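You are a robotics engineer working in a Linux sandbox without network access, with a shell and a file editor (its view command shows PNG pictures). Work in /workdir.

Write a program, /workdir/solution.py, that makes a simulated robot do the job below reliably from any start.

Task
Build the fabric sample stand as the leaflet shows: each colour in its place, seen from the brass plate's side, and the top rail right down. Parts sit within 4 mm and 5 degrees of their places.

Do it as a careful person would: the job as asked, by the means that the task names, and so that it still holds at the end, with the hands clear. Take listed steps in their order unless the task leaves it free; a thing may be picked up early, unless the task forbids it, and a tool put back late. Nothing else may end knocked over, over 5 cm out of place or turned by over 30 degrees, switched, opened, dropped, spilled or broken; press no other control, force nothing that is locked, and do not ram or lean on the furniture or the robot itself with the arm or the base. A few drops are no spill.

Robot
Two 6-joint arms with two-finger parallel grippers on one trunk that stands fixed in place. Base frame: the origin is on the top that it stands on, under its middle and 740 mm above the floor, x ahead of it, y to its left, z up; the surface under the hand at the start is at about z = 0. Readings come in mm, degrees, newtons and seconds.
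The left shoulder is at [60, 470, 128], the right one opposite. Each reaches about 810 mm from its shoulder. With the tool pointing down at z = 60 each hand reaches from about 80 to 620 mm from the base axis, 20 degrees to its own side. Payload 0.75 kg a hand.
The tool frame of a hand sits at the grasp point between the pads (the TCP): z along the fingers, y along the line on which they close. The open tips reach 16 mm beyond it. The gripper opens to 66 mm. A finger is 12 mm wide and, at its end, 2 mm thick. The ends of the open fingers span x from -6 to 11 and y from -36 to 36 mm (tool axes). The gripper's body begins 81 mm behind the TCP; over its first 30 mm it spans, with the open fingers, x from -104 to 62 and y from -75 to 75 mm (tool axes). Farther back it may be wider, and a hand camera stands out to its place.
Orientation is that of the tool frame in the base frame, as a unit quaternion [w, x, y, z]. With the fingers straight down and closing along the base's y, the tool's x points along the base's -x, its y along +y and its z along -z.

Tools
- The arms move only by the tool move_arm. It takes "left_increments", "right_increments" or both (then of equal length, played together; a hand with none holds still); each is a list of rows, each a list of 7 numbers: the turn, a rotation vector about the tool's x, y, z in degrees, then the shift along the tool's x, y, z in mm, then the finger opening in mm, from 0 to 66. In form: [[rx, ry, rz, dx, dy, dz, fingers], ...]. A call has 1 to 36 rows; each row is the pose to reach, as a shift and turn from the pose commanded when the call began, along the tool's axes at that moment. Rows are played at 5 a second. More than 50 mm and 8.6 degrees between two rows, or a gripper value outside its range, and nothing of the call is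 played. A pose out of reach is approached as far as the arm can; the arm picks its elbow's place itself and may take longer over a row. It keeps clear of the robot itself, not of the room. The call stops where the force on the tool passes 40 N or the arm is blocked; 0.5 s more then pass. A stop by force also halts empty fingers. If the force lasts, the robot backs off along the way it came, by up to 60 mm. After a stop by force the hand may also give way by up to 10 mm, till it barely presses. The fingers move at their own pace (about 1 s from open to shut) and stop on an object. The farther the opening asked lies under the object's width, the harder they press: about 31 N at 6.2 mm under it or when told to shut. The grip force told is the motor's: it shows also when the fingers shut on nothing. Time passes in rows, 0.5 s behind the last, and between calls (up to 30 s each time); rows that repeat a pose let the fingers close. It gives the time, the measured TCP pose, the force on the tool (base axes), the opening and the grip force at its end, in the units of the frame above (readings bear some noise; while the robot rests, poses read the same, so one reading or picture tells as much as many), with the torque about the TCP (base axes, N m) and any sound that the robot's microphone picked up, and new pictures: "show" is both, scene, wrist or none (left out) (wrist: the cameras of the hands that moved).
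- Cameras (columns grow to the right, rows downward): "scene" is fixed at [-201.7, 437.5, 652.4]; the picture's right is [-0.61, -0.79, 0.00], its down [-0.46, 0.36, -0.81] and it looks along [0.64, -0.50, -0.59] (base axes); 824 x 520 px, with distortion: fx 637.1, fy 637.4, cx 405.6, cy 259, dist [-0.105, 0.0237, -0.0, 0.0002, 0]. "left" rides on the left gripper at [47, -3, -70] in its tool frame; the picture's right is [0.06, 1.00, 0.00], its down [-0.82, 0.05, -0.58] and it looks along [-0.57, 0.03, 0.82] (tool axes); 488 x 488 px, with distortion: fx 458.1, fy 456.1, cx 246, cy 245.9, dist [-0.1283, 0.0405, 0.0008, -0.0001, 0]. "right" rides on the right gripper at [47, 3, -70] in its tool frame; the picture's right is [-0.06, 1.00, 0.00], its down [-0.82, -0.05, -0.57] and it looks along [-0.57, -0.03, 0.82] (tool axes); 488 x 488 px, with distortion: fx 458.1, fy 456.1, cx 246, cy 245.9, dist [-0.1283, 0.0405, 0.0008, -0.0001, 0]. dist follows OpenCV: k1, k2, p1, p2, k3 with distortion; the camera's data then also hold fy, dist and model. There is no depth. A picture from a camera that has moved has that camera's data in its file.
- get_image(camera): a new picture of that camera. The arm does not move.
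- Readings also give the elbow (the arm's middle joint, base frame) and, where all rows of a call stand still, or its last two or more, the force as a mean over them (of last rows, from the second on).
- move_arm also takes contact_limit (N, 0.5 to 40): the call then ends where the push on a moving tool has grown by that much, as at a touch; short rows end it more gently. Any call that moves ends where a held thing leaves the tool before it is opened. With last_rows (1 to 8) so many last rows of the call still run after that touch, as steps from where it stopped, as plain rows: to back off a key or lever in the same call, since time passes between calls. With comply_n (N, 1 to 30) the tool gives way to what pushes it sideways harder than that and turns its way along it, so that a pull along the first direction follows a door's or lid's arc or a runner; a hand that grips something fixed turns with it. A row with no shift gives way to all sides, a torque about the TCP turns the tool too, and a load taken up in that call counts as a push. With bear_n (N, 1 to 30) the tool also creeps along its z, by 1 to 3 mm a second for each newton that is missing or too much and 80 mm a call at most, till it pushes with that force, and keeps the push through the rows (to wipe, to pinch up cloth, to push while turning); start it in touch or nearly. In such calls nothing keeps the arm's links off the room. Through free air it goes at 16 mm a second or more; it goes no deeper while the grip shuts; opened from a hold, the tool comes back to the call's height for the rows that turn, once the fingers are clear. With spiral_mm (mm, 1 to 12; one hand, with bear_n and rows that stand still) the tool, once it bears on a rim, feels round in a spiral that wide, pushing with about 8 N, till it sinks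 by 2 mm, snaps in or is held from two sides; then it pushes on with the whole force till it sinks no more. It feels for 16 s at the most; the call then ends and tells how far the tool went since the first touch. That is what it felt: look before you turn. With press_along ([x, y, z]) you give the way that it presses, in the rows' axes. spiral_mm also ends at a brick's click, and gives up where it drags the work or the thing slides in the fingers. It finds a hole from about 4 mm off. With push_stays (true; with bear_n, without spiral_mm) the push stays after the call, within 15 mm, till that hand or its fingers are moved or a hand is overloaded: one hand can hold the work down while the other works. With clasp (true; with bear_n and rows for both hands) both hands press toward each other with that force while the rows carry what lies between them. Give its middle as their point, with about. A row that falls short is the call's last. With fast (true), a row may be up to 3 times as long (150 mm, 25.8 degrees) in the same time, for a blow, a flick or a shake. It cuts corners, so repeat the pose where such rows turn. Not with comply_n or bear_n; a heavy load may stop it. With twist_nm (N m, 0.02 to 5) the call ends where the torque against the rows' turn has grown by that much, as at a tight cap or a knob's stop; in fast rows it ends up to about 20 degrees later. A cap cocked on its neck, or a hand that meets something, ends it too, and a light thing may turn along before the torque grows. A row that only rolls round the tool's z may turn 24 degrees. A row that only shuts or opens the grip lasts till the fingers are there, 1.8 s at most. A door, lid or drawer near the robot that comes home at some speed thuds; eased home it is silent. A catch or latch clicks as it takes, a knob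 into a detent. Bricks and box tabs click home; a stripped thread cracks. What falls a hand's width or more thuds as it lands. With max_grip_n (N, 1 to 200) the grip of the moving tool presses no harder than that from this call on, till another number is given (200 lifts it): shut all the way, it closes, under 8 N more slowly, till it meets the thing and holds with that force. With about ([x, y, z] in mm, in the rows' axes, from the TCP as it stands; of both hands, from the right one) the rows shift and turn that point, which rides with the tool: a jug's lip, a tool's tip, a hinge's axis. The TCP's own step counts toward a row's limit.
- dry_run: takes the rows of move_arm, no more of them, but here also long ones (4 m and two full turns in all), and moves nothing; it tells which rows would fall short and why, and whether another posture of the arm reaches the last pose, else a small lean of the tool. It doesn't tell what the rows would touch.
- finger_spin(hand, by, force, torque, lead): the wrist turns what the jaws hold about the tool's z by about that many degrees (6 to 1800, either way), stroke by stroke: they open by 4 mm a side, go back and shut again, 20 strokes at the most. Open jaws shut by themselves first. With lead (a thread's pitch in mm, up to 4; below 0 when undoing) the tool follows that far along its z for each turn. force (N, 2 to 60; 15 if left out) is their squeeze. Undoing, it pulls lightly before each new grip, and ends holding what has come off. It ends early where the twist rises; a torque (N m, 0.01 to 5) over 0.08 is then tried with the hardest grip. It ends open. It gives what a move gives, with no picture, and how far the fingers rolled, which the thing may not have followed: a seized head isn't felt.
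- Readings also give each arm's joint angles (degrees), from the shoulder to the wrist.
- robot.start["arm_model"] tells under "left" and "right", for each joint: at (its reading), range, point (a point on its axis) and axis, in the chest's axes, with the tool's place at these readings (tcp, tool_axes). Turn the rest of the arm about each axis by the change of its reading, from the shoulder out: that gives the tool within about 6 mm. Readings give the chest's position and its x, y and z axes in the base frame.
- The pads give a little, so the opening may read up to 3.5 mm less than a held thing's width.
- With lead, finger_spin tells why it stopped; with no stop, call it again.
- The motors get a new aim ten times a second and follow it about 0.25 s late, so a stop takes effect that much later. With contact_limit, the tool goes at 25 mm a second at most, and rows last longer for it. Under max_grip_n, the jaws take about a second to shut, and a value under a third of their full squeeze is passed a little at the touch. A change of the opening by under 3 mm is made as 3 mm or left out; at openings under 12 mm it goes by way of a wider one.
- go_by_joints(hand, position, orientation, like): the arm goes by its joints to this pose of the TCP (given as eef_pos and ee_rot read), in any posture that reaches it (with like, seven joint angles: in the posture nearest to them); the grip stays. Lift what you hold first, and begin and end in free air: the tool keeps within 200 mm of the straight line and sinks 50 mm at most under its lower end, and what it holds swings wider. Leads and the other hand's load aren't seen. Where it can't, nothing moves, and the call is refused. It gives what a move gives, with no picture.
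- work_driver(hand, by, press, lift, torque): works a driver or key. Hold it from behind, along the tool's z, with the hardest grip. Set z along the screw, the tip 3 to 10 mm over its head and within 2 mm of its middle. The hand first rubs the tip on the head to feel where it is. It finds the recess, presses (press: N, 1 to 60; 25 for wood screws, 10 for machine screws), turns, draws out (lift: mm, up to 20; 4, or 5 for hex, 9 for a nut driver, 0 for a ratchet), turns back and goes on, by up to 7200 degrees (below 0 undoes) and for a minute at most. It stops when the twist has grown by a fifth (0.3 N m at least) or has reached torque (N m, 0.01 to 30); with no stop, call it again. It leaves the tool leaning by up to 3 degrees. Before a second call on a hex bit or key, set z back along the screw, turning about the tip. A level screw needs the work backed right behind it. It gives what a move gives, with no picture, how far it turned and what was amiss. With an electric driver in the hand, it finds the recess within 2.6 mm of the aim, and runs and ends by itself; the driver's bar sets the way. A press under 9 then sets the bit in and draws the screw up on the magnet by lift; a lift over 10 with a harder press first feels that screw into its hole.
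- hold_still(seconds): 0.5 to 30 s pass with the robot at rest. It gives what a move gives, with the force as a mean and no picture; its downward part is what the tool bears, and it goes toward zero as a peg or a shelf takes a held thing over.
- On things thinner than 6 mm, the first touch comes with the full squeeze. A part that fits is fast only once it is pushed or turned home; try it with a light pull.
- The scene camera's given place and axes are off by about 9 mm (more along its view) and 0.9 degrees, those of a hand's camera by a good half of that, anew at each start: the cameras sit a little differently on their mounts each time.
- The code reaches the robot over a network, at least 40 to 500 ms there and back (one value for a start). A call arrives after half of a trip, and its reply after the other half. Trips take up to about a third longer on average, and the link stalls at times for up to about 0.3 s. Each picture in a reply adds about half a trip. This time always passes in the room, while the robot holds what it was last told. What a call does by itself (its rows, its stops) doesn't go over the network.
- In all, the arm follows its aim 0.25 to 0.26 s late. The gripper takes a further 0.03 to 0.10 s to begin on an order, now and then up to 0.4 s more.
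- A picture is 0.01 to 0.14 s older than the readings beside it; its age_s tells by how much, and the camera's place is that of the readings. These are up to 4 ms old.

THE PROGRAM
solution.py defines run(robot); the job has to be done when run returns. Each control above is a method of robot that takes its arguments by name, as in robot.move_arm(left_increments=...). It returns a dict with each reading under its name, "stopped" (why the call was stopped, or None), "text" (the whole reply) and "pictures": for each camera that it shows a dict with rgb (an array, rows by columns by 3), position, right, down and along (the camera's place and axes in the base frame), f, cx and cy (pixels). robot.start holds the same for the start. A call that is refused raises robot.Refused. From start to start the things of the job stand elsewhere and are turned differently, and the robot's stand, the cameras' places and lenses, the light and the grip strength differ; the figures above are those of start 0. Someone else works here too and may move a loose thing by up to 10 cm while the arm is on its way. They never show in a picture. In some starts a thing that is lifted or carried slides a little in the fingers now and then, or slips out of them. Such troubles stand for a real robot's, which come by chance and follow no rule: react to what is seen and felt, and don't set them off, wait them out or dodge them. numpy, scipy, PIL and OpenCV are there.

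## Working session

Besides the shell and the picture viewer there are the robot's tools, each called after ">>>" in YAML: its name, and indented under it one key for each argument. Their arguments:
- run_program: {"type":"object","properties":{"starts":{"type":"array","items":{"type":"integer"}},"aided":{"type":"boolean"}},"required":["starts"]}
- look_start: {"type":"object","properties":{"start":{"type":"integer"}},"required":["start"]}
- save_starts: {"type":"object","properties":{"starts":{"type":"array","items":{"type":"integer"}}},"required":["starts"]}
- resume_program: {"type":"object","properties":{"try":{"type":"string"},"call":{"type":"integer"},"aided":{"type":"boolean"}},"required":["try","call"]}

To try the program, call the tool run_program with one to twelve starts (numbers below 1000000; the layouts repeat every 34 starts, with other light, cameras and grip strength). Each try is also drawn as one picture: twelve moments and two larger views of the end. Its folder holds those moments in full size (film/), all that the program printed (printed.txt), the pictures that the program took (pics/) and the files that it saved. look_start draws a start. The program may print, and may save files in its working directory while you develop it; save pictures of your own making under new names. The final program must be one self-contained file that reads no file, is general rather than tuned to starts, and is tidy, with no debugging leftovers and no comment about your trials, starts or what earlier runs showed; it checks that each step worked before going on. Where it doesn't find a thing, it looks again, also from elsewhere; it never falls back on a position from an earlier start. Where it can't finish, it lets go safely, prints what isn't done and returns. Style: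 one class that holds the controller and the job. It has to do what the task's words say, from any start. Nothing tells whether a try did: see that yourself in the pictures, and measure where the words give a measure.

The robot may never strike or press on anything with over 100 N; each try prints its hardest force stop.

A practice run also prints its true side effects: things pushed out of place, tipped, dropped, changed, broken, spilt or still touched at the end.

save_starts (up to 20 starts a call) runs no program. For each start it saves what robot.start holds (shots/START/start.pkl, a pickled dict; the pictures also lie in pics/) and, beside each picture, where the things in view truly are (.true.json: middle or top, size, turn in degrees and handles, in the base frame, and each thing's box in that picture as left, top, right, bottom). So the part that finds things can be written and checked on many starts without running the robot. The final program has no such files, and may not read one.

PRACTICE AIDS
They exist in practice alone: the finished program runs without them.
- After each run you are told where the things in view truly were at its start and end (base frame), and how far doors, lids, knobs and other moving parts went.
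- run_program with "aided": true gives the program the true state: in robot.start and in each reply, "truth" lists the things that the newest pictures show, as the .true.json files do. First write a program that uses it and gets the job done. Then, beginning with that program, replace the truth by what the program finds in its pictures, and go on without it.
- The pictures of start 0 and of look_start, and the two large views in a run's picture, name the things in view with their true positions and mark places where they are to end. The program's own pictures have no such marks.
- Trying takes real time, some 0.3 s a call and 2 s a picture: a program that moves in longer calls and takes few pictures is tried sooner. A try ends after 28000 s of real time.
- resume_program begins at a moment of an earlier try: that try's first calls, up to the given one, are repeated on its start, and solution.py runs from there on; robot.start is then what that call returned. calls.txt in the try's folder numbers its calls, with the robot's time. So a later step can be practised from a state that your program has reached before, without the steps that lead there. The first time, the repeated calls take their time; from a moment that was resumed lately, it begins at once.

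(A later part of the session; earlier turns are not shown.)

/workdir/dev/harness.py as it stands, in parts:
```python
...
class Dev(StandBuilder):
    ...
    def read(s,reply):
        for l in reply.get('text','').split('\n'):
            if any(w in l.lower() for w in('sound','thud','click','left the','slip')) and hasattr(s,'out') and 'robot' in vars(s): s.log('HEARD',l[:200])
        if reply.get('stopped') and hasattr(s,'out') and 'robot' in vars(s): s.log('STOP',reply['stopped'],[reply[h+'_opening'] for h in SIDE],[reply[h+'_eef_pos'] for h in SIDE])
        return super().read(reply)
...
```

```bash
cd /workdir && cat src/e_survey.py
```

```text
    # ------------------------------------------------------------------ finding things

    def heading(self, hand, point):
        """The direction from the hand's shoulder to a point."""
        return math.degrees(math.atan2(point[1] - SIDE[hand] * SHOULDER[1], point[0] - SHOULDER[0]))

    def hands_near(self, point):
        return sorted(SIDE, key=lambda hand: -SIDE[hand] * point[1])

    def family(self, name):
        """A thing and the parts that stand in it."""
        return [name] + [part for part in self.parts() if self.nodes[part].parent == name]

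    def park(self, hand):
        return self.travel(hand, inverse(hand, shift(250, 380 * SIDE[hand], 290) @ down(-20 * SIDE[hand], 10)))

    def lay(self, name, pose, doubt):
        """Puts a thing on the model's table, this uncertain along it."""
        upright = np.abs(pose[2, :3]) > 0.7
        self.attach(name, None, pose, np.r_[np.where(upright, 0.4, doubt), np.where(upright, min(doubt, 4), 0.08)])

    def spot(self, view, name, around, yaws, doubt):
        """Seeks a thing on the table in one picture and moves it to its best match; tells how good that is."""
        node = self.nodes[name]
        best, outcome = 0.0, (node.parent, node.local, self.state.copy(), self.spread.copy())
        prior = outcome[2:]
        self.forget(name)
        fixed = self.kit(name)
        found = [entry for rest in make_rests(node.kind) for entry in self.sweep(view, name, rest, around, yaws)]
        for score, pose in found:
            self.state, self.spread = map(np.copy, prior)
            self.lay(name, pose, doubt)
            shares = self.fit(view, self.family(name))
            merit = math.sqrt(score) * shares[name] ** (4 if len(shares) == 1 else 2)
            if merit > best and separation([(self.shape(name), np.eye(4))], self.pose(name)[None], fixed)[0] > -8:
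                best, outcome = merit, (None, pose, self.state, self.spread)
        node.parent, node.local, self.state, self.spread = outcome
        return best

    def find(self, hand, name, spots, yaws, doubt=5.0):
        """Looks over these spots in turn till the thing is seen well. Returns that view, or None."""
        for place in spots:
            points = np.array([[*place, 0.0]])
            for centred in (False, True, True):
                view = self.look(hand, points, 430, self.heading(hand, points.mean(0)), 62, floor=215)
                merit = self.spot(view, name, points.mean(0), yaws, doubt) if view else 0
                if merit < 0.12:
                    break
                points = put(self.pose(name), self.shape(name).box)
                points = points[points[:, 2] > points[:, 2].mean()] + (0, 0, 1)
                points += 10 * unit(points - points.mean(0))
                if merit > 0.3 and (centred or self.visible(view, points).all()):
                    return view
        return None

    def search(self, name, last):
        """Seeks a thing on the table around the pose where it last was. Returns the hand that saw it, or None."""
        spots = last[:2, 3] + np.array([(0, 0), (0, 150), (0, -150), (-130, 0), (130, 0)])
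        for hand in self.hands_near(last[:3, 3]):
            self.park(OTHER[hand])
            if self.find(hand, name, spots, coords(last)[5] + np.arange(-90, 90, 4)):
                return hand
        return None

    def confirm(self, name, hand, times):
        """Whether a part is seen where the model has it, from so many of three vantages."""
        holder = self.nodes[name].parent
        for left, swing, dip in ((3, 0, 35), (2, 25, 50), (1, -15, 22)):
            if not 0 < times <= left:
                break
            points = put(self.pose(name), self.shape(name).box)
            heading = -20 * SIDE[hand] if holder == "base" else self.heading(hand, points[0])
            view = self.look(hand, points, 260 + np.ptp(points, axis=0).max() / 2, heading - SIDE[hand] * swing, dip)
            self.loosen(hand + " posture", (1, 1, 1, 0.15, 0.15, 0.15))
            if view and self.fit(view, self.family(holder or name))[name] > 0.65:
                times -= 1
        return times == 0

    def calibrate(self, hand):
        """Views the base with the wrist in very different postures, which shows the joints' offsets."""
        side = SIDE[hand]
        for along, distance, swing, dip, roll in ((0, 400, 0, 58, 0), (30, 300, 40, 50, 45), (60, 290, -35, 68, -55),
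                                                  (0, 300, 0, 32, 0), (40, 280, 45, 60, -60), (40, 330, 0, 75, 120)):
            points = put(self.pose("base"), np.array([[0, side * along + y, BASE_TOP + 1] for y in (-60, 0, 60)]))
            view = self.look(hand, points, distance, self.heading(hand, points[1]) + side * swing, dip, side * roll, 190)
            if view:
                self.fit(view, ["base"], 0.6)

    def find_tiles(self, hand):
        """Finds the rack of tiles on this hand's side, and reads their colours."""
        rack = hand + " rack"
        self.forget(rack, "tile rack")
        for k in range(4):
            self.attach(f"{hand} tile {k}", rack, shift(RACK_PITCH * (k - 1.5), 0, 6), (0.7, 1, 0.3, 0.3, 1, 1.5), "tile")
        spots = [(x, y * SIDE[hand]) for x, y in ((270, 270), (160, 270), (360, 320), (270, 150))]
        view = self.find(hand, rack, spots, range(-54, 55, 3))
        for name in self.family(rack)[1:] if view else ():
            self.nodes[name].tint = self.tint(view, name)
        return view

    def find_posts(self):
        self.forget("post rack", "post rack")
        for k in range(5):
            self.attach(f"post {k}", "post rack", shift(0, RACK_PITCH * (k - 2), 8), (0.6, 0.6, 0.3, 0.4, 0.4, 1.5), "post")
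        return self.find("left", "post rack", [(490, 240), (480, 350), (480, 130)], range(-54, 55, 3))

    def find_rail(self):
        self.forget("rail", "rail")
        return self.find("right", "rail", [(440, -200), (440, -350), (420, -50)], range(-45, 46, 3))

    def survey(self):
        """Finds the base, calibrates both arms on it, and finds the racks and the rail."""
        self.forget("base", "base")
        for hand in sorted(SIDE, key=lambda hand: SIDE[hand] * self.pose(hand)[1, 3]):
            self.park(hand)
        if not self.find("right", "base", [(320, -50), (300, -200), (300, 50)], range(-30, 31, 3), 25):
            return False
        for hand, find_rest in (("right", self.find_rail), ("left", self.find_posts)):
            self.calibrate(hand)
            if not (self.find_tiles(hand) and find_rest()):
                return False
            self.park(hand)
        return True
```

```bash
cd /workdir && cat src/f_handling.py src/g_job.py
```

```text
    # ------------------------------------------------------------------ handling parts

    def ways(self, name, seat):
        """For each hand and grip that can serve a seat: the cost, and how low the hand can bring the part."""
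        pose, fixed, found = self.pose(seat.parent) @ seat.local, self.scenery(name), {}
        heights = np.r_[np.arange(seat.rim + 20, 0, -4), 0]
        for index, grip in enumerate(self.grips[self.nodes[name].kind]):
            tools = np.array([shift(z=height) @ pose @ grip.tool for height in heights])
            hands = [hand for hand in SIDE if inverse(hand, tools[0]) is not None]
            if not hands:
                continue
            bodies = self.hand_bodies(np.eye(4), grip.width) + self.hand_bodies(np.eye(4), grip.width + 12)[1:]
            free = np.cumprod(separation(bodies, tools, fixed, 10) > 2.5).sum()
            if not free or heights[free - 1] > seat.fall:
                continue
            for hand in hands:
                postures = [inverse(hand, tool) for tool in (tools[0], tools[free - 1], backed_off(tools[free - 1]))]
                if all(q is not None for q in postures):
                    q = np.array(postures)
                    cost = (max(0, 65 - q[:, 2].min()) / 60 + max(0, 30 - q[:, 4].min()) / 30
                            + np.abs(q[:, (3, 5)]).sum(1).max() / 600 + heights[free - 1] / 150)
                    found[hand, index] = cost + grip.cost / 2, heights[free - 1]
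        return found

    def plan(self, name, seat, stops):
        """The next move of a part toward its seat: hand, grip, seat and the height of letting go, or None.

        Where no hand can do it well in one move, the part goes by way of the stops.
        """
        def cheapest(start):
            moves = [(toll + weight * (start[way][0] + end[way][0] + target.cost), way, target, end[way][1])
                     for target, end, weight, toll in ends for way in start.keys() & end.keys()]
            return min(moves, key=lambda move: move[0], default=(np.inf, None))

        source = self.ways(name, make_seat(None, self.pose(name), rim=16))
        ends = [(turned, self.ways(name, turned), 1, 0) for turned in both_ways(seat)]
        for count, stop in enumerate(stops if source else ()):
            if cheapest(source)[0] < 2.2 + count / 8:
                break
            ways = self.ways(name, stop)
            onward = cheapest(ways)[0]
            if onward < np.inf:
                turned, toll = both_ways(stop)[1], 1 + onward / 2 if onward < 2 else onward
                ends += [(stop, ways, 0.5, toll), (turned, self.ways(name, turned), 0.5, toll)]
        _, way, *place = cheapest(source)
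        return way and (way[0], self.grips[self.nodes[name].kind][way[1]], *place)

    def approach(self, hand, hover, goal):
        """Goes to a pose from which the hand is to work toward the goal; the other arm makes room."""
        path = [inverse(hand, pose, REACH + 8) for pose in (hover, goal)]
        if any(q is None for q in path):
            return False
        bodies = self.arm_bodies(OTHER[hand])
        frames = np.array([links(hand, q) for q in path])
        gaps = separation(self.hand_bodies(np.eye(4), OPEN), frames[:, 5], bodies), self.room(hand, path[:1], bodies)
        if np.concatenate(gaps).min() > 35 and self.travel(hand, path[0]):
            return True
        self.park(OTHER[hand])
        return self.travel(hand, path[0])

    def take(self, hand, name, grip):
        """Picks a part up. False if it is not where it was last seen, or if the fingers miss it."""
        goal = self.pose(name) @ grip.tool
        self.arms[hand].gap = OPEN
        if not self.approach(hand, backed_off(goal), goal):
            return False
        names = self.family(self.nodes[name].parent or name)
        self.loosen(names[0], np.multiply((1, 1, 0, 0, 0, 0.3), 0.1 if names[0] == "base" else 2), shift(*goal[:3, 3]))
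        self.loosen(name, (0.7, 0.7, 0.2, 0.5, 0.5, 1))
        if self.fit(self.view(hand), names)[name] < 0.55:
            return False
        goal = self.pose(name) @ grip.tool
        self.fingers(hand, grip.width + 14)
        self.slide(hand, goal @ shift(z=-34))
        self.trim(hand, goal @ shift(z=-34), np.zeros((1, 3)), 1.5)
        self.slide(hand, goal)
        self.trim(hand, goal, np.zeros((1, 3)), 1.0, tries=3)
        if norm(self.pose(hand)[:3, 3] - goal[:3, 3]) < 5:
            self.fingers(hand, 0)
        if not -5 < self.arms[hand].opening - grip.width < 3:
            self.let_go(hand, grip)
            return False
        lifts = np.array([shift(z=height) for height in range(42, 170, 8)])
        clear = separation([(self.shape(name), self.pose(name))], lifts, self.things(name)) > 6
        self.arms[hand].grip = grip
        slip = coords(inv(self.pose(hand)) @ goal) * (1, 0, 1, 0, 1, 0)
        self.attach(name, hand, frame(slip) @ inv(grip.tool), np.zeros(6))
        self.loosen(name, (1, 0.3, 1, 0.3, 1.5, 0.3), self.pose(hand))
        self.slide(hand, lifts[clear.argmax()] @ self.pose(hand), 4)
        return True

    def let_go(self, hand, grip):
        self.arms[hand].grip = None
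        self.fingers(hand, grip.width + 12)
        self.slide(hand, backed_off(self.pose(hand)))
        self.arms[hand].gap = OPEN

    def watch(self, hand, name, seat, view, slack):
        """Measures where a held part is against its seat, allowing that it has slid by the slack."""
        if view is None:
            return False
        self.loosen(OTHER[hand] + " posture", (1, 1, 1, 0.15, 0.15, 0.15))
        if not any(self.fit(view, self.family("base")).values()) and seat.parent == "base":
            return False
        for give in sorted({slack, 6}):
            self.loosen(name, np.multiply((0.5, 0.05, 0.5, 0.1, 1, 0.1), give), self.pose(hand))
            self.loosen(name, (0, 0, give, 0, 0, 0))
            if self.fit(view, [name], 0.6)[name]:
                return True
        return False

    def carrying(self, hand, name, seat, height):
        """The pose of the tool that holds its part this high over a seat."""
        return shift(z=height) @ self.pose(seat.parent) @ seat.local @ inv(self.pose(name)) @ self.pose(hand)

    def observe(self, hand, name, seat, swing):
        """A view of a held part and the seat's rim by the other hand's camera, from this far aside."""
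        shape = self.shape(name)
        front = slab(0, shape.high[1] + 4, (seat.rim + 3, seat.rim + 30, seat.rim + 20 + shape.high[2] / 2))
        front += (self.pose(seat.parent) @ seat.local)[:3, 3] - (shape.high[0] + 4, 0, 0)
        return self.look(OTHER[hand], front, 250 + 0.8 * shape.high[1], SIDE[hand] * swing, 24)

    def splay(self, hand, name, seat):
        """How far a held tile forces the tops of two posts apart, as it does when it runs beside a groove."""
        view, kept = self.observe(hand, name, seat, 10), (self.state.copy(), self.spread.copy())
        if view is None:
            return 0.0
        posts = [part for part in self.family("base") if self.nodes[part].kind == "post"]
        self.loosen(OTHER[hand] + " posture", (1, 1, 1, 0.15, 0.15, 0.15))
        self.fit(view, ["base"])
        for post in posts:
            self.loosen(post, (0, 0, 0, 1.5, 0.5, 0))
            self.fit(view, [post])
        tops = [put(inv(self.pose("base")) @ self.pose(post), np.array([0, 0, POST_HEIGHT])) for post in posts]
        self.state, self.spread = kept
        return np.diff(np.sort(tops, 0)[:, 1]).max() - PITCH

    def thread(self, hand, name, seat, lowest):
        """Brings a held part down into its seat, once the other hand has seen it lined up from two sides."""
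        def tool(height):
            return self.carrying(hand, name, seat, height)

        def over_rim():
            return self.pose(hand)[2, 3] - tool(seat.rim)[2, 3]

        def lined_up():
            ends = np.outer((-0.9, 0.9), (0, self.shape(name).high[1], 0))
            tips = put(inv(self.pose(hand)) @ self.pose(name), ends)
            return self.trim(hand, shift(*aside) @ tool(seat.rim - 1), tips, 0.6, above=6)

        def enters(depth, least):
            return self.dip(hand, self.pose(name)[:3, 3], over_rim() + depth) and over_rim() < -least

        for first, second, *aside in ATTEMPTS:
            self.loosen(hand + " posture", (1.5, 1.5, 1.5, 0.3, 0.3, 0.3))
            if not self.watch(hand, name, seat, self.observe(hand, name, seat, first), 6):
                continue
            self.fit(self.view(hand), [name], 0.6)
            if self.slide(hand, tool(seat.rim + 6), 5) and over_rim() < 14:
                lined_up()
                if self.watch(hand, name, seat, self.view(OTHER[hand]), 0.5) and over_rim() < 12:
                    self.loosen(hand + " posture", (0, 0, 3, 0, 0, 0), self.pose(OTHER[hand] + " eye"))
                    self.watch(hand, name, seat, self.observe(hand, name, seat, second), 0)
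                    if not lined_up() and self.watch(hand, name, seat, self.view(OTHER[hand]), 0.2):
                        lined_up()
                    if (enters(7, 1) or enters(11, 2)) and enters(14, 6):
                        self.slide(hand, shift(*aside) @ tool(lowest or -3), 3, learn=False)
                        if not seat.fall or self.splay(hand, name, seat) < 4.5:
                            return True
            self.slide(hand, tool(seat.rim + 20), 4, learn=False)
            self.loosen(name, (0, 0.5, 0, 1.5, 0, 1.5), self.pose(hand))
        return False

    def leave(self, hand, name, seat, lowest):
        """Puts a held part into a seat, letting go at the lowest height. False if it is not seen there then."""
        if not self.approach(hand, *(self.carrying(hand, name, seat, height) for height in (seat.rim + 25, lowest))):
            return False
        if not seat.parent:
            self.watch(hand, name, seat, self.observe(hand, name, seat, 35), 6)
            self.slide(hand, self.carrying(hand, name, seat, 6), 5)
            self.slide(hand, self.carrying(hand, name, seat, -3), 3, learn=False)
        elif not self.thread(hand, name, seat, lowest):
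            return False
        self.assume(name, seat)
        self.let_go(hand, self.arms[hand].grip)
        return self.confirm(name, OTHER[hand], 1)

    def assume(self, name, seat):
        """Puts a part into a seat of the model."""
        if seat.parent:
            self.attach(name, seat.parent, seat.local, (0.6, 0.6, 2, 0.7, 0.7, 1))
        else:
            self.lay(name, seat.local, 3)

    # ------------------------------------------------------------------ mishaps

    def clearings(self, name, rests, yaws, most):
        """Seats for a part on free places of the table, those in front of the base first."""
        front = (self.pose("base")[0, 3] - 140, 0)
        places = np.array(list(itertools.product(range(150, 560, 40), range(-400, 401, 70))))
        places = np.array([shift(*place) for place in places[np.argsort(norm(places - front, axis=1))]])
        for rest, yaw in itertools.product(rests, yaws):
            poses = places @ turn(2, yaw) @ rest
            free = separation([(self.shape(name), np.eye(4))], poses, self.things(name), 50) > 40
            yield from (make_seat(None, pose) for pose in poses[free][:most])

    def set_down(self, hand):
        """Stands the part that this hand holds on a free place of the table, which it returns."""
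        name = self.load(hand)
        way = hand, [grip is self.arms[hand].grip for grip in self.grips[self.nodes[name].kind]].index(True)
        for stop in self.clearings(name, make_rests(self.nodes[name].kind), (0, 90), 8):
            for turned in both_ways(stop):
                if self.load(hand) and way in self.ways(name, turned):
                    self.leave(hand, name, turned, 0)
                    if not self.load(hand):
                        return [turned]
        return []

    def free_hands(self):
        """Lets go safely and parks both arms. Returns the seats into which parts were put."""
        seats = []
        for hand, arm in self.arms.items():
            with contextlib.suppress(InterruptedError):
                seats += self.set_down(hand) if self.load(hand) else []
            if arm.gap < OPEN and not self.load(hand):
                self.slide(hand, backed_off(self.pose(hand)))
                self.fingers(hand, OPEN)
        for hand in [*SIDE, "left"]:
            self.park(hand)
        return seats

    def examine(self, name, hand):
        """Measures a fallen part from close by. Tells a post's top from its foot, and picks a tile's handiest edge."""
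        kind, half = self.nodes[name].kind, shift(z=self.shape(name).high[2] / 2)
        turns = [half @ turn(0, angle) @ inv(half) for angle in range(0, 360, 90 if kind == "tile" else 180)]
        merits = np.zeros(len(turns))
        self.loosen(name, (3, 3, 3, 3, 3, 3), self.pose(name) @ half)
        for swing in (0, 55, -55):
            points = put(self.pose(name), self.shape(name).box)
            view = self.look(hand, points, 220, self.heading(hand, points.mean(0)) + swing, 55)
            if view and self.fit(view, [name])[name] and kind == "post":
                merits += [self.agreement(view, name, turned) for turned in turns]
        for k, turned in enumerate(turns if kind == "tile" else ()):
            merits[k] = -min(self.ways(name, make_seat(None, self.pose(name) @ turned, 16)).values(), default=(9,))[0]
        self.attach(name, None, self.pose(name) @ turns[merits.argmax()], np.ones(6))

    def recover(self, name, seats):
        """Finds everything again after a mishap, the part in one of these seats or on the table."""
        seats = self.free_hands() + seats
        if any(map(self.load, SIDE)):
            return False
        last = self.pose(name)
        self.forget(name)
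        for thing in self.parts():
            known = self.pose(thing)
            if thing != name and self.nodes[thing].parent is None and not self.search(thing, known):
                self.lay(thing, known, 5)
        for seat in seats:
            self.assume(name, seat)
            hand = self.hands_near(self.pose(name)[:3, 3])[0]
            self.park(OTHER[hand])
            if self.confirm(name, hand, 2):
                return True
        self.forget(name)
        hand = self.search(name, last)
        if hand and self.pose(name)[2, 2] < 0.5:
            self.examine(name, hand)
        return hand is not None

    # ------------------------------------------------------------------ the job

    def seated(self, name, seat):
        """Whether the model has the part in this seat, with no corner more than about 3 mm out."""
        shape = self.shape(name)
        misses = [put(self.pose(name), shape.box) - put(self.pose(seat.parent) @ way.local, shape.box)
                  for way in both_ways(seat)]
        return self.nodes[name].parent == seat.parent and norm(misses, axis=2).max(1).min() < 3 + shape.high[2] / 100

    def install(self, name, seat, stops):
        """Brings a part into its seat, by way of a stop if need be, and tries again after a mishap."""
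        for _ in range(8):
            origin = make_seat(self.nodes[name].parent, self.nodes[name].local)
            upright, *lying = make_rests(self.nodes[name].kind)
            move = self.plan(name, seat, itertools.chain(stops, self.clearings(name, [upright], (0, 90, 45, -45), 4),
                                                         self.clearings(name, lying, (90, 45, -45, 0), 2)))
            if move is None:
                return False
            hand, grip, target, lowest = move
            try:
                done = self.take(hand, name, grip) and self.leave(hand, name, target, lowest)
            except InterruptedError as mishap:
                print(mishap)
                done = False
            if not done:
                grip.cost += 0.2
                if not self.recover(name, [origin, target]):
                    return False
            if self.seated(name, seat):
                return True
        return False

    def steps(self):
        """The leaflet's steps: what is to be fitted, the part, its seat, and seats that can serve as stops."""
        sockets = [make_seat("base", shift(0, PITCH * k, SOCKET_FLOOR), BASE_TOP - SOCKET_FLOOR) for k in range(-2, 3)]
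        steps = [(f"post {k + 1}", f"post {4 - k}", sockets[k], sockets[k + 1:]) for k in range(5)]
        colours, names = sum(ROWS, ()), [name for name in self.parts() if self.nodes[name].kind == "tile"]
        misfits = [[norm(self.nodes[name].tint - shades(TINT[colour])) for name in names] for colour in colours]
        top = SOCKET_FLOOR + POST_HEIGHT
        for k, tile in zip(*linear_sum_assignment(misfits)):
            floor = BASE_TOP + TILE_SIDE * (k // 4)
            seat = make_seat("base", shift(0, PITCH * (1.5 - k % 4), floor), top - floor, top - floor - 25)
            steps.append((f"the {colours[k]} tile", names[tile], seat, []))
        return steps + [("the rail", "rail", make_seat("base", shift(z=top - RAIL_POCKET), RAIL_POCKET), [])]

    def build(self):
        if self.survey():
            steps = self.steps()
            while steps and self.install(*steps[0][1:]):
                steps.pop(0)
            print("Not fitted: " + ", ".join(step[0] for step in steps) if steps else "The stand is built.")
        else:
            print("Not done: a part of the kit was not found, so nothing is fitted.")
        self.free_hands()


def run(robot):
    StandBuilder(robot).build()
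```

```bash
cd /workdir && sed -i 's/self.slide(hand, shift(\*aside) @ tool(lowest or -3), 3, learn=False)/self.slide(hand, tool(lowest or -3), 3, learn=False)/' src/f_handling.py && grep -n "lowest or" src/f_handling.py && cp -r src dev/src_v4 && cat dev/mk.sh dev/harness.py dev/s5.py dev/s7.py dev/s8.py dev/sum.py && dev/mk.sh dev/s5.py && python3 -c "import ast;ast.parse(open('solution.py').read())"
```

```text
168:                        self.slide(hand, tool(lowest or -3), 3, learn=False)
#!/bin/bash
# usage: mk.sh script.py [run call]
cd /workdir; cat src/[a-z]_*.py > solution.py
if [ -n "$2" ]; then echo "RESUME='/workdir/runs/$2/state_$3.pkl'; CALL0=$3" >> solution.py; else echo "RESUME=None; CALL0=0" >> solution.py; fi
cat dev/harness.py $1 >> solution.py; python3 -m py_compile solution.py

import pickle, time, os, copy, traceback
np.set_printoptions(suppress=True,linewidth=200,precision=2)
class Tap:
    def __init__(s,robot): s.r=robot; s.start=robot.start; s.Refused=robot.Refused; s.n=CALL0; s.last=robot.start; s.truth={}
    def __getattr__(s,k):
        f=getattr(s.r,k)
        def g(**kw):
            r=f(**kw); s.n+=1; s.last=r; return r
        return g
class Dev(StandBuilder):
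    def __init__(s,robot):
        s.out=open('out.txt','w',buffering=1); s.nv=0; s.t0=time.process_time(); os.makedirs('v',exist_ok=True); s.moves=[]
        if RESUME:
            s.robot=Tap(robot); s.shapes=make_shapes(); s.grips=make_grips(); vars(s).update(pickle.load(open(RESUME,'rb'))); s.read(robot.start)
        if RESUME:
            vars(s).pop('seat',None)
            for k,n in s.nodes.items():
                if not hasattr(n,'tint'): n.tint=s.tints.get(k,shades(TINT.get(n.kind,(0,0,0))))
        if not RESUME: super().__init__(Tap(robot))
    def log(s,*a): print(f"[{s.robot.n} t{s.robot.last.get('t',0):.0f} c{time.process_time()-s.t0:.0f}]",*a,file=s.out)
    def dump(s): return {k:copy.deepcopy(v) for k,v in vars(s).items() if k not in('robot','shapes','grips','out','t0','moves','rgb','nv')}
    def mark(s,tag):
        pickle.dump(s.dump(),open(f'state_{s.robot.n}.pkl','wb')); s.log('MARK',tag)
    def view(s,hand):
        v=super().view(hand); s.nv+=1; v.n=s.nv; v.rgb=s.robot.last['pictures'][hand]['rgb']; v.k=0
        pickle.dump((hand,s.robot.last,s.dump()),open(f'v/{s.nv:03d}.pkl','wb')); return v
    def draw(b,view,names,text):
        im=np.ascontiguousarray(view.rgb[:,:,::-1]); s=b.outline(view,names)
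        if len(s.owner):
            _,px,n,_=b.linearise(view,s); t,f=b.edges_near(view,px,n,2); g=f&(norm(t-px,axis=1)<1)
            for p,k,r in zip(px,g,s.rim): cv2.circle(im,tuple(int(v) for v in p*16),18,((0,255,0) if r else (255,255,0)) if k else ((0,0,255) if r else (255,0,255)),-1,cv2.LINE_AA,4)
        im=im[::-1,::-1].copy(); cv2.putText(im,f'{view.n} {text}',(5,22),0,0.7,(0,0,255),2); cv2.imwrite(f'v/{view.n:03d}.jpg',im)
    def fit(s,view,names,*a,**k):
        m0=inv(s.pose(view.eye))@s.pose(names[0]); r=super().fit(view,names,*a,**k)
        if not getattr(s,'quiet',0):
            s.log('fit',view.n,view.eye[0],{k:round(float(v),2) for k,v in r.items()},coords(inv(m0)@inv(s.pose(view.eye))@s.pose(names[0])).round(1)); s.draw(view,names,f'{view.eye[0]} {names[0]} {r[names[0]]:.2f}')
        return r
    def spot(s,view,name,*a,**k):
        s.quiet=1; r=super().spot(view,name,*a,**k); s.quiet=0; s.log('spot',view.n,name,round(r,2),coords(s.pose(name)).round(1)); s.draw(view,s.family(name),f'{name} {r:.2f}'); return r
    def follow(s,hand,path,**k):
        q0=s.joints(hand); r=super().follow(hand,path,**k); a=s.arms[hand]; s.moves.append((hand,q0,path[-1],s.joints(hand),a.leads.copy(),a.way.copy(),len(path)))
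        if not r: s.log('STOPPED',hand,s.robot.last['stopped'],[l for l in s.robot.last['text'].split('\n') if 'reach' in l],s.robot.last[hand+'_ft_force'])
        return r
    def route(s,hand,goal):
        r=super().route(hand,goal)
        if r is None: s.log('NO ROUTE',hand,s.joints(hand),goal)
        return r
    def vantage(s,hand,*a,**k):
        r=super().vantage(hand,*a,**k)
        if r is None: s.log('NO VANTAGE',hand,a)
        return r
    def true(s,word,near):
        T=[t for t in s.robot.last.get('truth',[]) if word in t['name']]
        if not T: return None
        t=min(T,key=lambda t:norm(np.array(t['centre'])-near)); return t['centre'],t['yaw'],t['tilt']
    def tru(s,name):
        k=s.nodes[name].kind; w={'post':'grooved','tile':'fabric tile','rail':'top rail'}[k]; c=put(s.pose(name),(s.shape(name).low+s.shape(name).high)/2); t=s.true(w,c)
        return f'est {c.round(1)} {coords(s.pose(name))[3:].round(1)} true {t}'
    def rel(s,name):
        return coords(inv(s.pose(s.st.parent)@s.st.local)@s.pose(name)).round(1)
    def plan(s,name,*a,**k):
        r=super().plan(name,*a,**k)
        if r is None: s.log('NO PLAN',name)
        else: s.log('PLAN',name,r[0],'lean',round(math.degrees(math.acos(-r[1].tool[2,2]))),r[1].tool[:2,0].round(1),'to',coords(s.pose(r[2].parent)@r[2].local).round(),'fall',r[3])
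        return r
    def take(s,hand,name,grip):
        s.st=None; r=super().take(hand,name,grip); s.log('TAKE',name,r,s.arms[hand].opening,coords(grip.tool@inv(s.pose(hand))@s.pose(name)).round(1)); return r
    def install(s,name,*a):
        r=super().install(name,*a); s.log('INSTALL',name,r); s.mark(name); return r
    def survey(s):
        if RESUME: return True
        r=super().survey(); s.log('TINTS',{k:v.tint.round(2).tolist() for k,v in s.nodes.items() if v.kind=='tile'}); s.mark('survey'); return r
    def steps(s):
        r=super().steps(); s.log('STEPS',[x[:2] for x in r[5:13]]); return [x for x in r if not(RESUME and s.seated(x[1],x[2]))]
    def recover(s,name,*a):
        s.nr=getattr(s,'nr',0)+1; assert s.nr<7; s.st=None; s.log('RECOVER',name); s.mark('mishap'); r=super().recover(name,*a); s.log('RECOVERED',name,r); return r
    def leave(s,hand,name,seat,lowest):
        s.st=seat; s.held=name; r=super().leave(hand,name,seat,lowest); s.log('LEAVE',name,r,s.rel(name),s.tru(name)); s.st=None; return r
    def watch(s,hand,name,*a):
        r=super().watch(hand,name,*a); s.log('  watch',r,'hd',round(math.degrees(math.atan2(*s.pose(OTHER[hand]+' eye')[1::-1,2]))),'rel',s.rel(name),'slip',coords(inv(s.nodes[name].local)@inv(s.pose(hand))@s.pose(name)).round(1),s.tru(name)); return r
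    def slide(s,hand,goal,*a,**k):
        r=super().slide(hand,goal,*a,**k)
        if getattr(s,'st',None) and s.load(hand): s.log('  slid',s.rel(s.held),s.robot.last[hand+'_ft_force'],s.arms[hand].opening)
        return r
    def dip(s,hand,*a,**k):
        q=s.joints(hand); r=super().dip(hand,*a,**k); s.log('  slid',s.rel(s.held),'dip',round(a[1],1),s.joints(hand)-q,s.robot.last[hand+'_ft_force']); return r
    def trim(s,hand,goal,tip,*a,**k):
        n=s.robot.n; r=super().trim(hand,goal,tip,*a,**k); s.log('  trim',s.robot.n-n,(put(s.pose(hand),tip)-put(goal,tip)).round(1).ravel(),coords(s.pose(hand)@inv(goal))[3:].round(1)); return r
    def splay(s,hand,name,seat):
        s.quiet=1; r=super().splay(hand,name,seat); s.quiet=0
        T=[t for t in s.robot.last.get('truth',[]) if 'grooved' in t['name']]; s.log('  SPLAY',s.nv,round(r,1),[(t['centre'][0],t['centre'][1]) for t in T],s.tru(name)); return r
    def confirm(s,name,*a):
        r=super().confirm(name,*a); s.log('CONFIRM',name,r,s.nodes[name].parent,s.tru(name)); return r
    def search(s,name,*a):
        r=super().search(name,*a); s.log('SEARCH',name,r,coords(s.pose(name)).round(1)); return r
    def agreement(s,view,name,t):
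        r=super().agreement(view,name,t); s.log('  agree',view.n,r); return r
    def examine(s,name,*a):
        super().examine(name,*a); s.log('EXAMINED',name,s.tru(name)); s.mark('examined')
    def read(s,reply):
        for l in reply.get('text','').split('\n'):
            if any(w in l.lower() for w in('sound','thud','click','left the','slip')) and hasattr(s,'out') and 'robot' in vars(s): s.log('HEARD',l[:200])
        if reply.get('stopped') and hasattr(s,'out') and 'robot' in vars(s): s.log('STOP',reply['stopped'],[reply[h+'_opening'] for h in SIDE],[reply[h+'_eef_pos'] for h in SIDE])
        return super().read(reply)
def run(robot):
    b=Dev(robot)
    try: script(b)
    except Exception: b.log(traceback.format_exc()); raise
    finally: pickle.dump(b.moves,open('moves.pkl','wb'))
def script(b): b.build()
def script(b):
    rng=np.random.default_rng(int(abs(b.robot.start['left_eef_pos'][0])*10+b.robot.start['pictures']['left']['f']*100))
    todo={f'post {rng.integers(5)}',f'left tile {rng.integers(4)}',f'right tile {rng.integers(4)}'}
    if rng.random()<0.5: todo.add('rail')
    b.log('DROPS',todo); follow=Dev.follow
    def dropping(s,hand,path,**k):
        name=s.load(hand)
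        if name in todo and not s.arms[hand].gap and len(path)>6 and norm(np.ptp(path,axis=0))>15:
            todo.discard(name); f=rng.uniform(0.05,0.8); follow(s,hand,path[:max(1,int(len(path)*f))]); s.log('DROP',name,round(f,2),coords(s.pose(name)).round())
            s.robot.move_arm(**{hand+'_increments':[[0,0,0,0,0,0,40.0 if name!='rail' else 60.]]*3}); s.fingers(hand,0)
        return follow(s,hand,path,**k)
    Dev.follow=dropping
    b.build()
def script(b):
    name=NAME; step=[x for x in b.steps() if x[1]==name][0]
    if b.recover(name,[]): b.install(*step[1:])
import re,sys,glob
for f in sorted(glob.glob(f'runs/{sys.argv[1]}_*/out.txt')):
    L=open(f).read().split('\n'); print('==',f.split('/')[1],L[-2][:40]); out=[]
    for l in L:
        if ' PLAN ' in l and 'NO PLAN' not in l: plan=l; n=0; w=0; prev=None
        if re.search('STOP|RECOVERED|NO |Traceback|Error|(TAKE|LEAVE|INSTALL|CONFIRM|SEARCH).* False|DROP|EXAMINED|SEARCH .*(tile|post) [0-9]',l): print('   ',l[:170])
        if 'watch False' in l: w+=1
        m=re.search(r'slid \[([^\]]*)\]',l)
        if m and prev and 'trim' in prev: n+=1
        if 'LEAVE' in l:
            g=re.search(r'PLAN (.*) (left|right) lean (\d+)',plan); out.append(f"{g[1].replace('left ','L').replace('right ','R').replace('tile ','').replace('post ','p')}{g[2][0]}{g[3]}:{n}"+(f'w{w}' if w else ''))
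        if 'fit' not in l and 'watch' not in l: prev=l
    print('   ',' '.join(out))
```

>>> run_program:
  starts: [27,28,29,30,31,33]
  aided: true

```text
start 27: the program ran to its end; ended at 1740 s after 597 calls; force stops 0; side effects: none; picture: runs/027_start27/film.png
truly, at the start (base frame, mm): grooved post middle [513.0, 359.0, 81.0], turned -101.0 degrees; grooved post middle [504.0, 312.0, 81.0], turned -101.0 degrees; grooved post middle [495.0, 264.0, 81.0], turned -101.0 degrees; grooved post middle [486.0, 217.0, 81.0], turned -101.0 degrees; grooved post middle [477.0, 170.0, 81.0], turned -101.0 degrees; fabric tile middle [220.0, -348.0, 34.0], turned -105.0 degrees; fabric tile middle [352.0, 205.0, 34.0], turned -96.0 degrees; fabric tile middle [257.0, 214.0, 34.0], turned -96.0 degrees; fabric tile middle [313.0, -372.0, 34.0], turned -105.0 degrees; fabric tile middle [400.0, 201.0, 34.0], turned -96.0 degrees; fabric tile middle [267.0, -360.0, 34.0], turned -105.0 degrees; fabric tile middle [174.0, -335.0, 34.0], turned -105.0 degrees; fabric tile middle [304.0, 210.0, 34.0], turned -96.0 degrees; top rail middle [460.0, -236.0, 10.0], turned -92.0 degrees; tile holder middle [243.0, -354.0, 10.0], turned -105.0 degrees; model vase middle [313.0, 522.0, 19.0], turned -90.0 degrees
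truly, at the end (base frame, mm): grooved post middle [335.0, -186.0, 85.0], turned -90.0 degrees; grooved post middle [335.0, -118.0, 85.0], turned -90.0 degrees; grooved post middle [335.0, -50.0, 85.0], turned -90.0 degrees; grooved post middle [335.0, 18.0, 85.0], turned -90.0 degrees; grooved post middle [335.0, 86.0, 85.0], turned -90.0 degrees; fabric tile middle [335.0, 53.0, 62.0], turned -90.0 degrees; fabric tile middle [335.0, -16.0, 62.0], turned -90.0 degrees; fabric tile middle [335.0, -84.0, 62.0], turned -90.0 degrees; fabric tile middle [335.0, -152.0, 62.0], turned -90.0 degrees; fabric tile middle [335.0, 52.0, 119.0], turned -90.0 degrees; fabric tile middle [335.0, -15.0, 119.0], turned -90.0 degrees; fabric tile middle [336.0, -83.0, 119.0], turned -90.0 degrees; fabric tile middle [336.0, -151.0, 119.0], turned -90.0 degrees; top rail middle [336.0, -48.0, 159.0], turned -90.0 degrees; tile holder middle [244.0, -354.0, 10.0], turned -105.0 degrees; tile holder middle [330.0, 207.0, 10.0], turned -96.0 degrees
The stand is built.

start 28: the program ran to its end; ended at 2016 s after 713 calls; force stops 0; side effects: none; picture: runs/027_start28/film.png
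truly, at the start (base frame, mm): grooved post middle [475.0, 321.0, 81.0], turned -74.0 degrees; grooved post middle [488.0, 275.0, 81.0], turned -74.0 degrees; grooved post middle [502.0, 229.0, 81.0], turned -74.0 degrees; grooved post middle [515.0, 183.0, 81.0], turned -74.0 degrees; grooved post middle [529.0, 137.0, 81.0], turned -74.0 degrees; fabric tile middle [277.0, -304.0, 34.0], turned -82.0 degrees; fabric tile middle [272.0, 238.0, 34.0], turned -100.0 degrees; fabric tile middle [178.0, 255.0, 34.0], turned -100.0 degrees; fabric tile middle [372.0, -291.0, 34.0], turned -82.0 degrees; fabric tile middle [319.0, 230.0, 34.0], turned -100.0 degrees; fabric tile middle [325.0, -298.0, 34.0], turned -82.0 degrees; fabric tile middle [229.0, -310.0, 34.0], turned -82.0 degrees; fabric tile middle [225.0, 247.0, 34.0], turned -100.0 degrees; top rail middle [446.0, -263.0, 10.0], turned -94.0 degrees; tile holder middle [301.0, -301.0, 10.0], turned -82.0 degrees; tile holder middle [249.0, 242.0, 10.0], turned -100.0 degrees
truly, at the end (base frame, mm): grooved post middle [335.0, -186.0, 85.0], turned -89.0 degrees; grooved post middle [335.0, -118.0, 85.0], turned -90.0 degrees; grooved post middle [335.0, -50.0, 85.0], turned -90.0 degrees; grooved post middle [335.0, 18.0, 85.0], turned -90.0 degrees; grooved post middle [335.0, 86.0, 85.0], turned -90.0 degrees; fabric tile middle [336.0, 53.0, 62.0], turned -90.0 degrees; fabric tile middle [335.0, -15.0, 62.0], turned -90.0 degrees; fabric tile middle [335.0, -84.0, 62.0], turned -89.0 degrees; fabric tile middle [334.0, -152.0, 62.0], turned -90.0 degrees; fabric tile middle [335.0, 53.0, 119.0], turned -90.0 degrees; fabric tile middle [335.0, -15.0, 119.0], turned -90.0 degrees; fabric tile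 middle [335.0, -83.0, 119.0], turned -89.0 degrees; fabric tile middle [335.0, -152.0, 119.0], turned -90.0 degrees; top rail middle [335.0, 58.0, 159.0], turned -90.0 degrees; tile holder middle [299.0, -302.0, 10.0], turned -82.0 degrees; tile holder middle [250.0, 242.0, 10.0], turned -100.0 degrees
The stand is built.

start 29: the program ran to its end; ended at 1459 s after 523 calls; force stops 0; side effects: none; picture: runs/027_start29/film.png
truly, at the start (base frame, mm): grooved post middle [460.0, 381.0, 81.0], turned -99.0 degrees; grooved post middle [453.0, 334.0, 81.0], turned -99.0 degrees; grooved post middle [445.0, 286.0, 81.0], turned -99.0 degrees; grooved post middle [438.0, 239.0, 81.0], turned -99.0 degrees; grooved post middle [430.0, 191.0, 81.0], turned -99.0 degrees; fabric tile middle [255.0, -265.0, 34.0], turned -76.0 degrees; fabric tile middle [283.0, 248.0, 34.0], turned -96.0 degrees; fabric tile middle [188.0, 258.0, 34.0], turned -96.0 degrees; fabric tile middle [348.0, -242.0, 34.0], turned -76.0 degrees; fabric tile middle [331.0, 243.0, 34.0], turned -96.0 degrees; fabric tile middle [302.0, -253.0, 34.0], turned -76.0 degrees; fabric tile middle [208.0, -276.0, 34.0], turned -76.0 degrees; fabric tile middle [236.0, 253.0, 34.0], turned -96.0 degrees; top rail middle [425.0, -239.0, 10.0], turned -87.0 degrees; model drawer middle [340.0, 563.0, 10.0], turned -90.0 degrees; model window middle [417.0, 675.0, 76.0], turned -90.0 degrees
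truly, at the end (base frame, mm): grooved post middle [285.0, -136.0, 85.0], turned -90.0 degrees; grooved post middle [285.0, -68.0, 85.0], turned -91.0 degrees; grooved post middle [285.0, 0.0, 85.0], turned -90.0 degrees; grooved post middle [285.0, 68.0, 85.0], turned -90.0 degrees; grooved post middle [285.0, 136.0, 85.0], turned -90.0 degrees; fabric tile middle [285.0, 102.0, 62.0], turned -90.0 degrees; fabric tile middle [285.0, 35.0, 62.0], turned -90.0 degrees; fabric tile middle [285.0, -33.0, 62.0], turned -90.0 degrees; fabric tile middle [285.0, -102.0, 62.0], turned -90.0 degrees; fabric tile middle [286.0, 103.0, 119.0], turned -90.0 degrees; fabric tile middle [286.0, 35.0, 119.0], turned -89.0 degrees; fabric tile middle [286.0, -33.0, 119.0], turned -90.0 degrees; fabric tile middle [285.0, -102.0, 119.0], turned -90.0 degrees; top rail middle [286.0, 1.0, 159.0], turned -90.0 degrees; tile holder middle [279.0, -259.0, 10.0], turned -76.0 degrees; tile holder middle [261.0, 251.0, 10.0], turned -96.0 degrees
The stand is built.

start 30: the program ran to its end; ended at 1191 s after 403 calls; force stops 0; side effects: none; picture: runs/027_start30/film.png
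truly, at the start (base frame, mm): grooved post middle [505.0, 320.0, 81.0], turned -82.0 degrees; grooved post middle [511.0, 273.0, 81.0], turned -82.0 degrees; grooved post middle [518.0, 225.0, 81.0], turned -82.0 degrees; grooved post middle [525.0, 178.0, 81.0], turned -82.0 degrees; grooved post middle [532.0, 130.0, 81.0], turned -82.0 degrees; fabric tile middle [217.0, -365.0, 34.0], turned -79.0 degrees; fabric tile middle [225.0, 230.0, 34.0], turned -126.0 degrees; fabric tile middle [147.0, 286.0, 34.0], turned -126.0 degrees; fabric tile middle [311.0, -347.0, 34.0], turned -79.0 degrees; fabric tile middle [263.0, 201.0, 34.0], turned -126.0 degrees; fabric tile middle [264.0, -356.0, 34.0], turned -79.0 degrees; fabric tile middle [170.0, -374.0, 34.0], turned -79.0 degrees; fabric tile middle [186.0, 258.0, 34.0], turned -126.0 degrees; top rail middle [443.0, -309.0, 10.0], turned -96.0 degrees; tile holder middle [240.0, -361.0, 10.0], turned -79.0 degrees; model drawer middle [390.0, 513.0, 10.0], turned -90.0 degrees
truly, at the end (base frame, mm): grooved post middle [335.0, -186.0, 85.0], turned -90.0 degrees; grooved post middle [335.0, -118.0, 85.0], turned -90.0 degrees; grooved post middle [335.0, -50.0, 85.0], turned -90.0 degrees; grooved post middle [335.0, 18.0, 85.0], turned -90.0 degrees; grooved post middle [335.0, 86.0, 85.0], turned -90.0 degrees; fabric tile middle [335.0, 53.0, 62.0], turned -90.0 degrees; fabric tile middle [335.0, -16.0, 62.0], turned -90.0 degrees; fabric tile middle [335.0, -83.0, 62.0], turned -90.0 degrees; fabric tile middle [336.0, -152.0, 62.0], turned -90.0 degrees; fabric tile middle [335.0, 53.0, 119.0], turned -90.0 degrees; fabric tile middle [335.0, -16.0, 119.0], turned -90.0 degrees; fabric tile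 middle [169.0, -374.0, 34.0], turned -79.0 degrees; fabric tile middle [186.0, 258.0, 34.0], turned -126.0 degrees; top rail middle [443.0, -309.0, 10.0], turned -96.0 degrees; tile holder middle [240.0, -361.0, 10.0], turned -79.0 degrees; model vase middle [313.0, 522.0, 19.0], turned -90.0 degrees
Not fitted: the green tile, the pink tile, the rail

start 31: the program ran to its end; ended at 1474 s after 536 calls; force stops 0; side effects: none; picture: runs/027_start31/film.png
truly, at the start (base frame, mm): grooved post middle [483.0, 338.0, 81.0], turned -71.0 degrees; grooved post middle [499.0, 293.0, 81.0], turned -71.0 degrees; grooved post middle [515.0, 248.0, 81.0], turned -71.0 degrees; grooved post middle [530.0, 202.0, 81.0], turned -71.0 degrees; grooved post middle [546.0, 157.0, 81.0], turned -71.0 degrees; fabric tile middle [207.0, -350.0, 34.0], turned -86.0 degrees; fabric tile middle [298.0, 232.0, 34.0], turned -104.0 degrees; fabric tile middle [205.0, 255.0, 34.0], turned -104.0 degrees; fabric tile middle [303.0, -343.0, 34.0], turned -86.0 degrees; fabric tile middle [345.0, 221.0, 34.0], turned -104.0 degrees; fabric tile middle [255.0, -347.0, 34.0], turned -86.0 degrees; fabric tile middle [159.0, -354.0, 34.0], turned -86.0 degrees; fabric tile middle [251.0, 244.0, 34.0], turned -104.0 degrees; top rail middle [464.0, -138.0, 10.0], turned -83.0 degrees; tile holder middle [231.0, -348.0, 10.0], turned -86.0 degrees; tile holder middle [275.0, 238.0, 10.0], turned -104.0 degrees
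truly, at the end (base frame, mm): grooved post middle [335.0, -186.0, 85.0], turned -90.0 degrees; grooved post middle [335.0, -118.0, 85.0], turned -90.0 degrees; grooved post middle [335.0, -50.0, 85.0], turned -90.0 degrees; grooved post middle [335.0, 18.0, 85.0], turned -89.0 degrees; grooved post middle [335.0, 86.0, 85.0], turned -90.0 degrees; fabric tile middle [336.0, 52.0, 62.0], turned -90.0 degrees; fabric tile middle [335.0, -16.0, 62.0], turned -90.0 degrees; fabric tile middle [335.0, -83.0, 62.0], turned -90.0 degrees; fabric tile middle [335.0, -152.0, 62.0], turned -90.0 degrees; fabric tile middle [335.0, 53.0, 119.0], turned -90.0 degrees; fabric tile middle [335.0, -16.0, 119.0], turned -90.0 degrees; fabric tile middle [335.0, -84.0, 119.0], turned -89.0 degrees; fabric tile middle [336.0, -151.0, 119.0], turned -90.0 degrees; top rail middle [335.0, -49.0, 159.0], turned -90.0 degrees; tile holder middle [227.0, -349.0, 10.0], turned -86.0 degrees; model vase middle [313.0, 522.0, 19.0], turned -90.0 degrees
The stand is built.

start 33: the program ran to its end; ended at 1618 s after 515 calls; force stops 0; side effects: none; picture: runs/027_start33/film.png
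truly, at the start (base frame, mm): grooved post middle [513.0, 313.0, 81.0], turned -84.0 degrees; grooved post middle [518.0, 265.0, 81.0], turned -84.0 degrees; grooved post middle [523.0, 218.0, 81.0], turned -84.0 degrees; grooved post middle [529.0, 170.0, 81.0], turned -84.0 degrees; grooved post middle [534.0, 122.0, 81.0], turned -84.0 degrees; fabric tile middle [266.0, -312.0, 34.0], turned -82.0 degrees; fabric tile middle [307.0, 223.0, 34.0], turned -109.0 degrees; fabric tile middle [216.0, 254.0, 34.0], turned -109.0 degrees; fabric tile middle [361.0, -299.0, 34.0], turned -82.0 degrees; fabric tile middle [353.0, 208.0, 34.0], turned -109.0 degrees; fabric tile middle [314.0, -305.0, 34.0], turned -82.0 degrees; fabric tile middle [219.0, -319.0, 34.0], turned -82.0 degrees; fabric tile middle [262.0, 239.0, 34.0], turned -109.0 degrees; top rail middle [460.0, -178.0, 10.0], turned -78.0 degrees; tile holder middle [290.0, -309.0, 10.0], turned -82.0 degrees; model drawer middle [390.0, 513.0, 10.0], turned -90.0 degrees
truly, at the end (base frame, mm): grooved post middle [335.0, -186.0, 85.0], turned -90.0 degrees; grooved post middle [335.0, -117.0, 85.0], turned -90.0 degrees; grooved post middle [335.0, -49.0, 85.0], turned -90.0 degrees; grooved post middle [335.0, 18.0, 85.0], turned -90.0 degrees; grooved post middle [335.0, 86.0, 85.0], turned -90.0 degrees; fabric tile middle [335.0, 52.0, 62.0], turned -90.0 degrees; fabric tile middle [335.0, -16.0, 62.0], turned -90.0 degrees; fabric tile middle [335.0, -83.0, 62.0], turned -91.0 degrees; fabric tile middle [335.0, -152.0, 62.0], turned -90.0 degrees; fabric tile middle [335.0, 52.0, 119.0], turned -90.0 degrees; fabric tile middle [335.0, -15.0, 119.0], turned -90.0 degrees; fabric tile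 middle [334.0, -83.0, 119.0], turned -90.0 degrees; fabric tile middle [334.0, -150.0, 119.0], turned -90.0 degrees; top rail middle [335.0, -49.0, 159.0], turned -90.0 degrees; tile holder middle [289.0, -309.0, 10.0], turned -82.0 degrees; model vase middle [313.0, 522.0, 19.0], turned -90.0 degrees
The stand is built.
```

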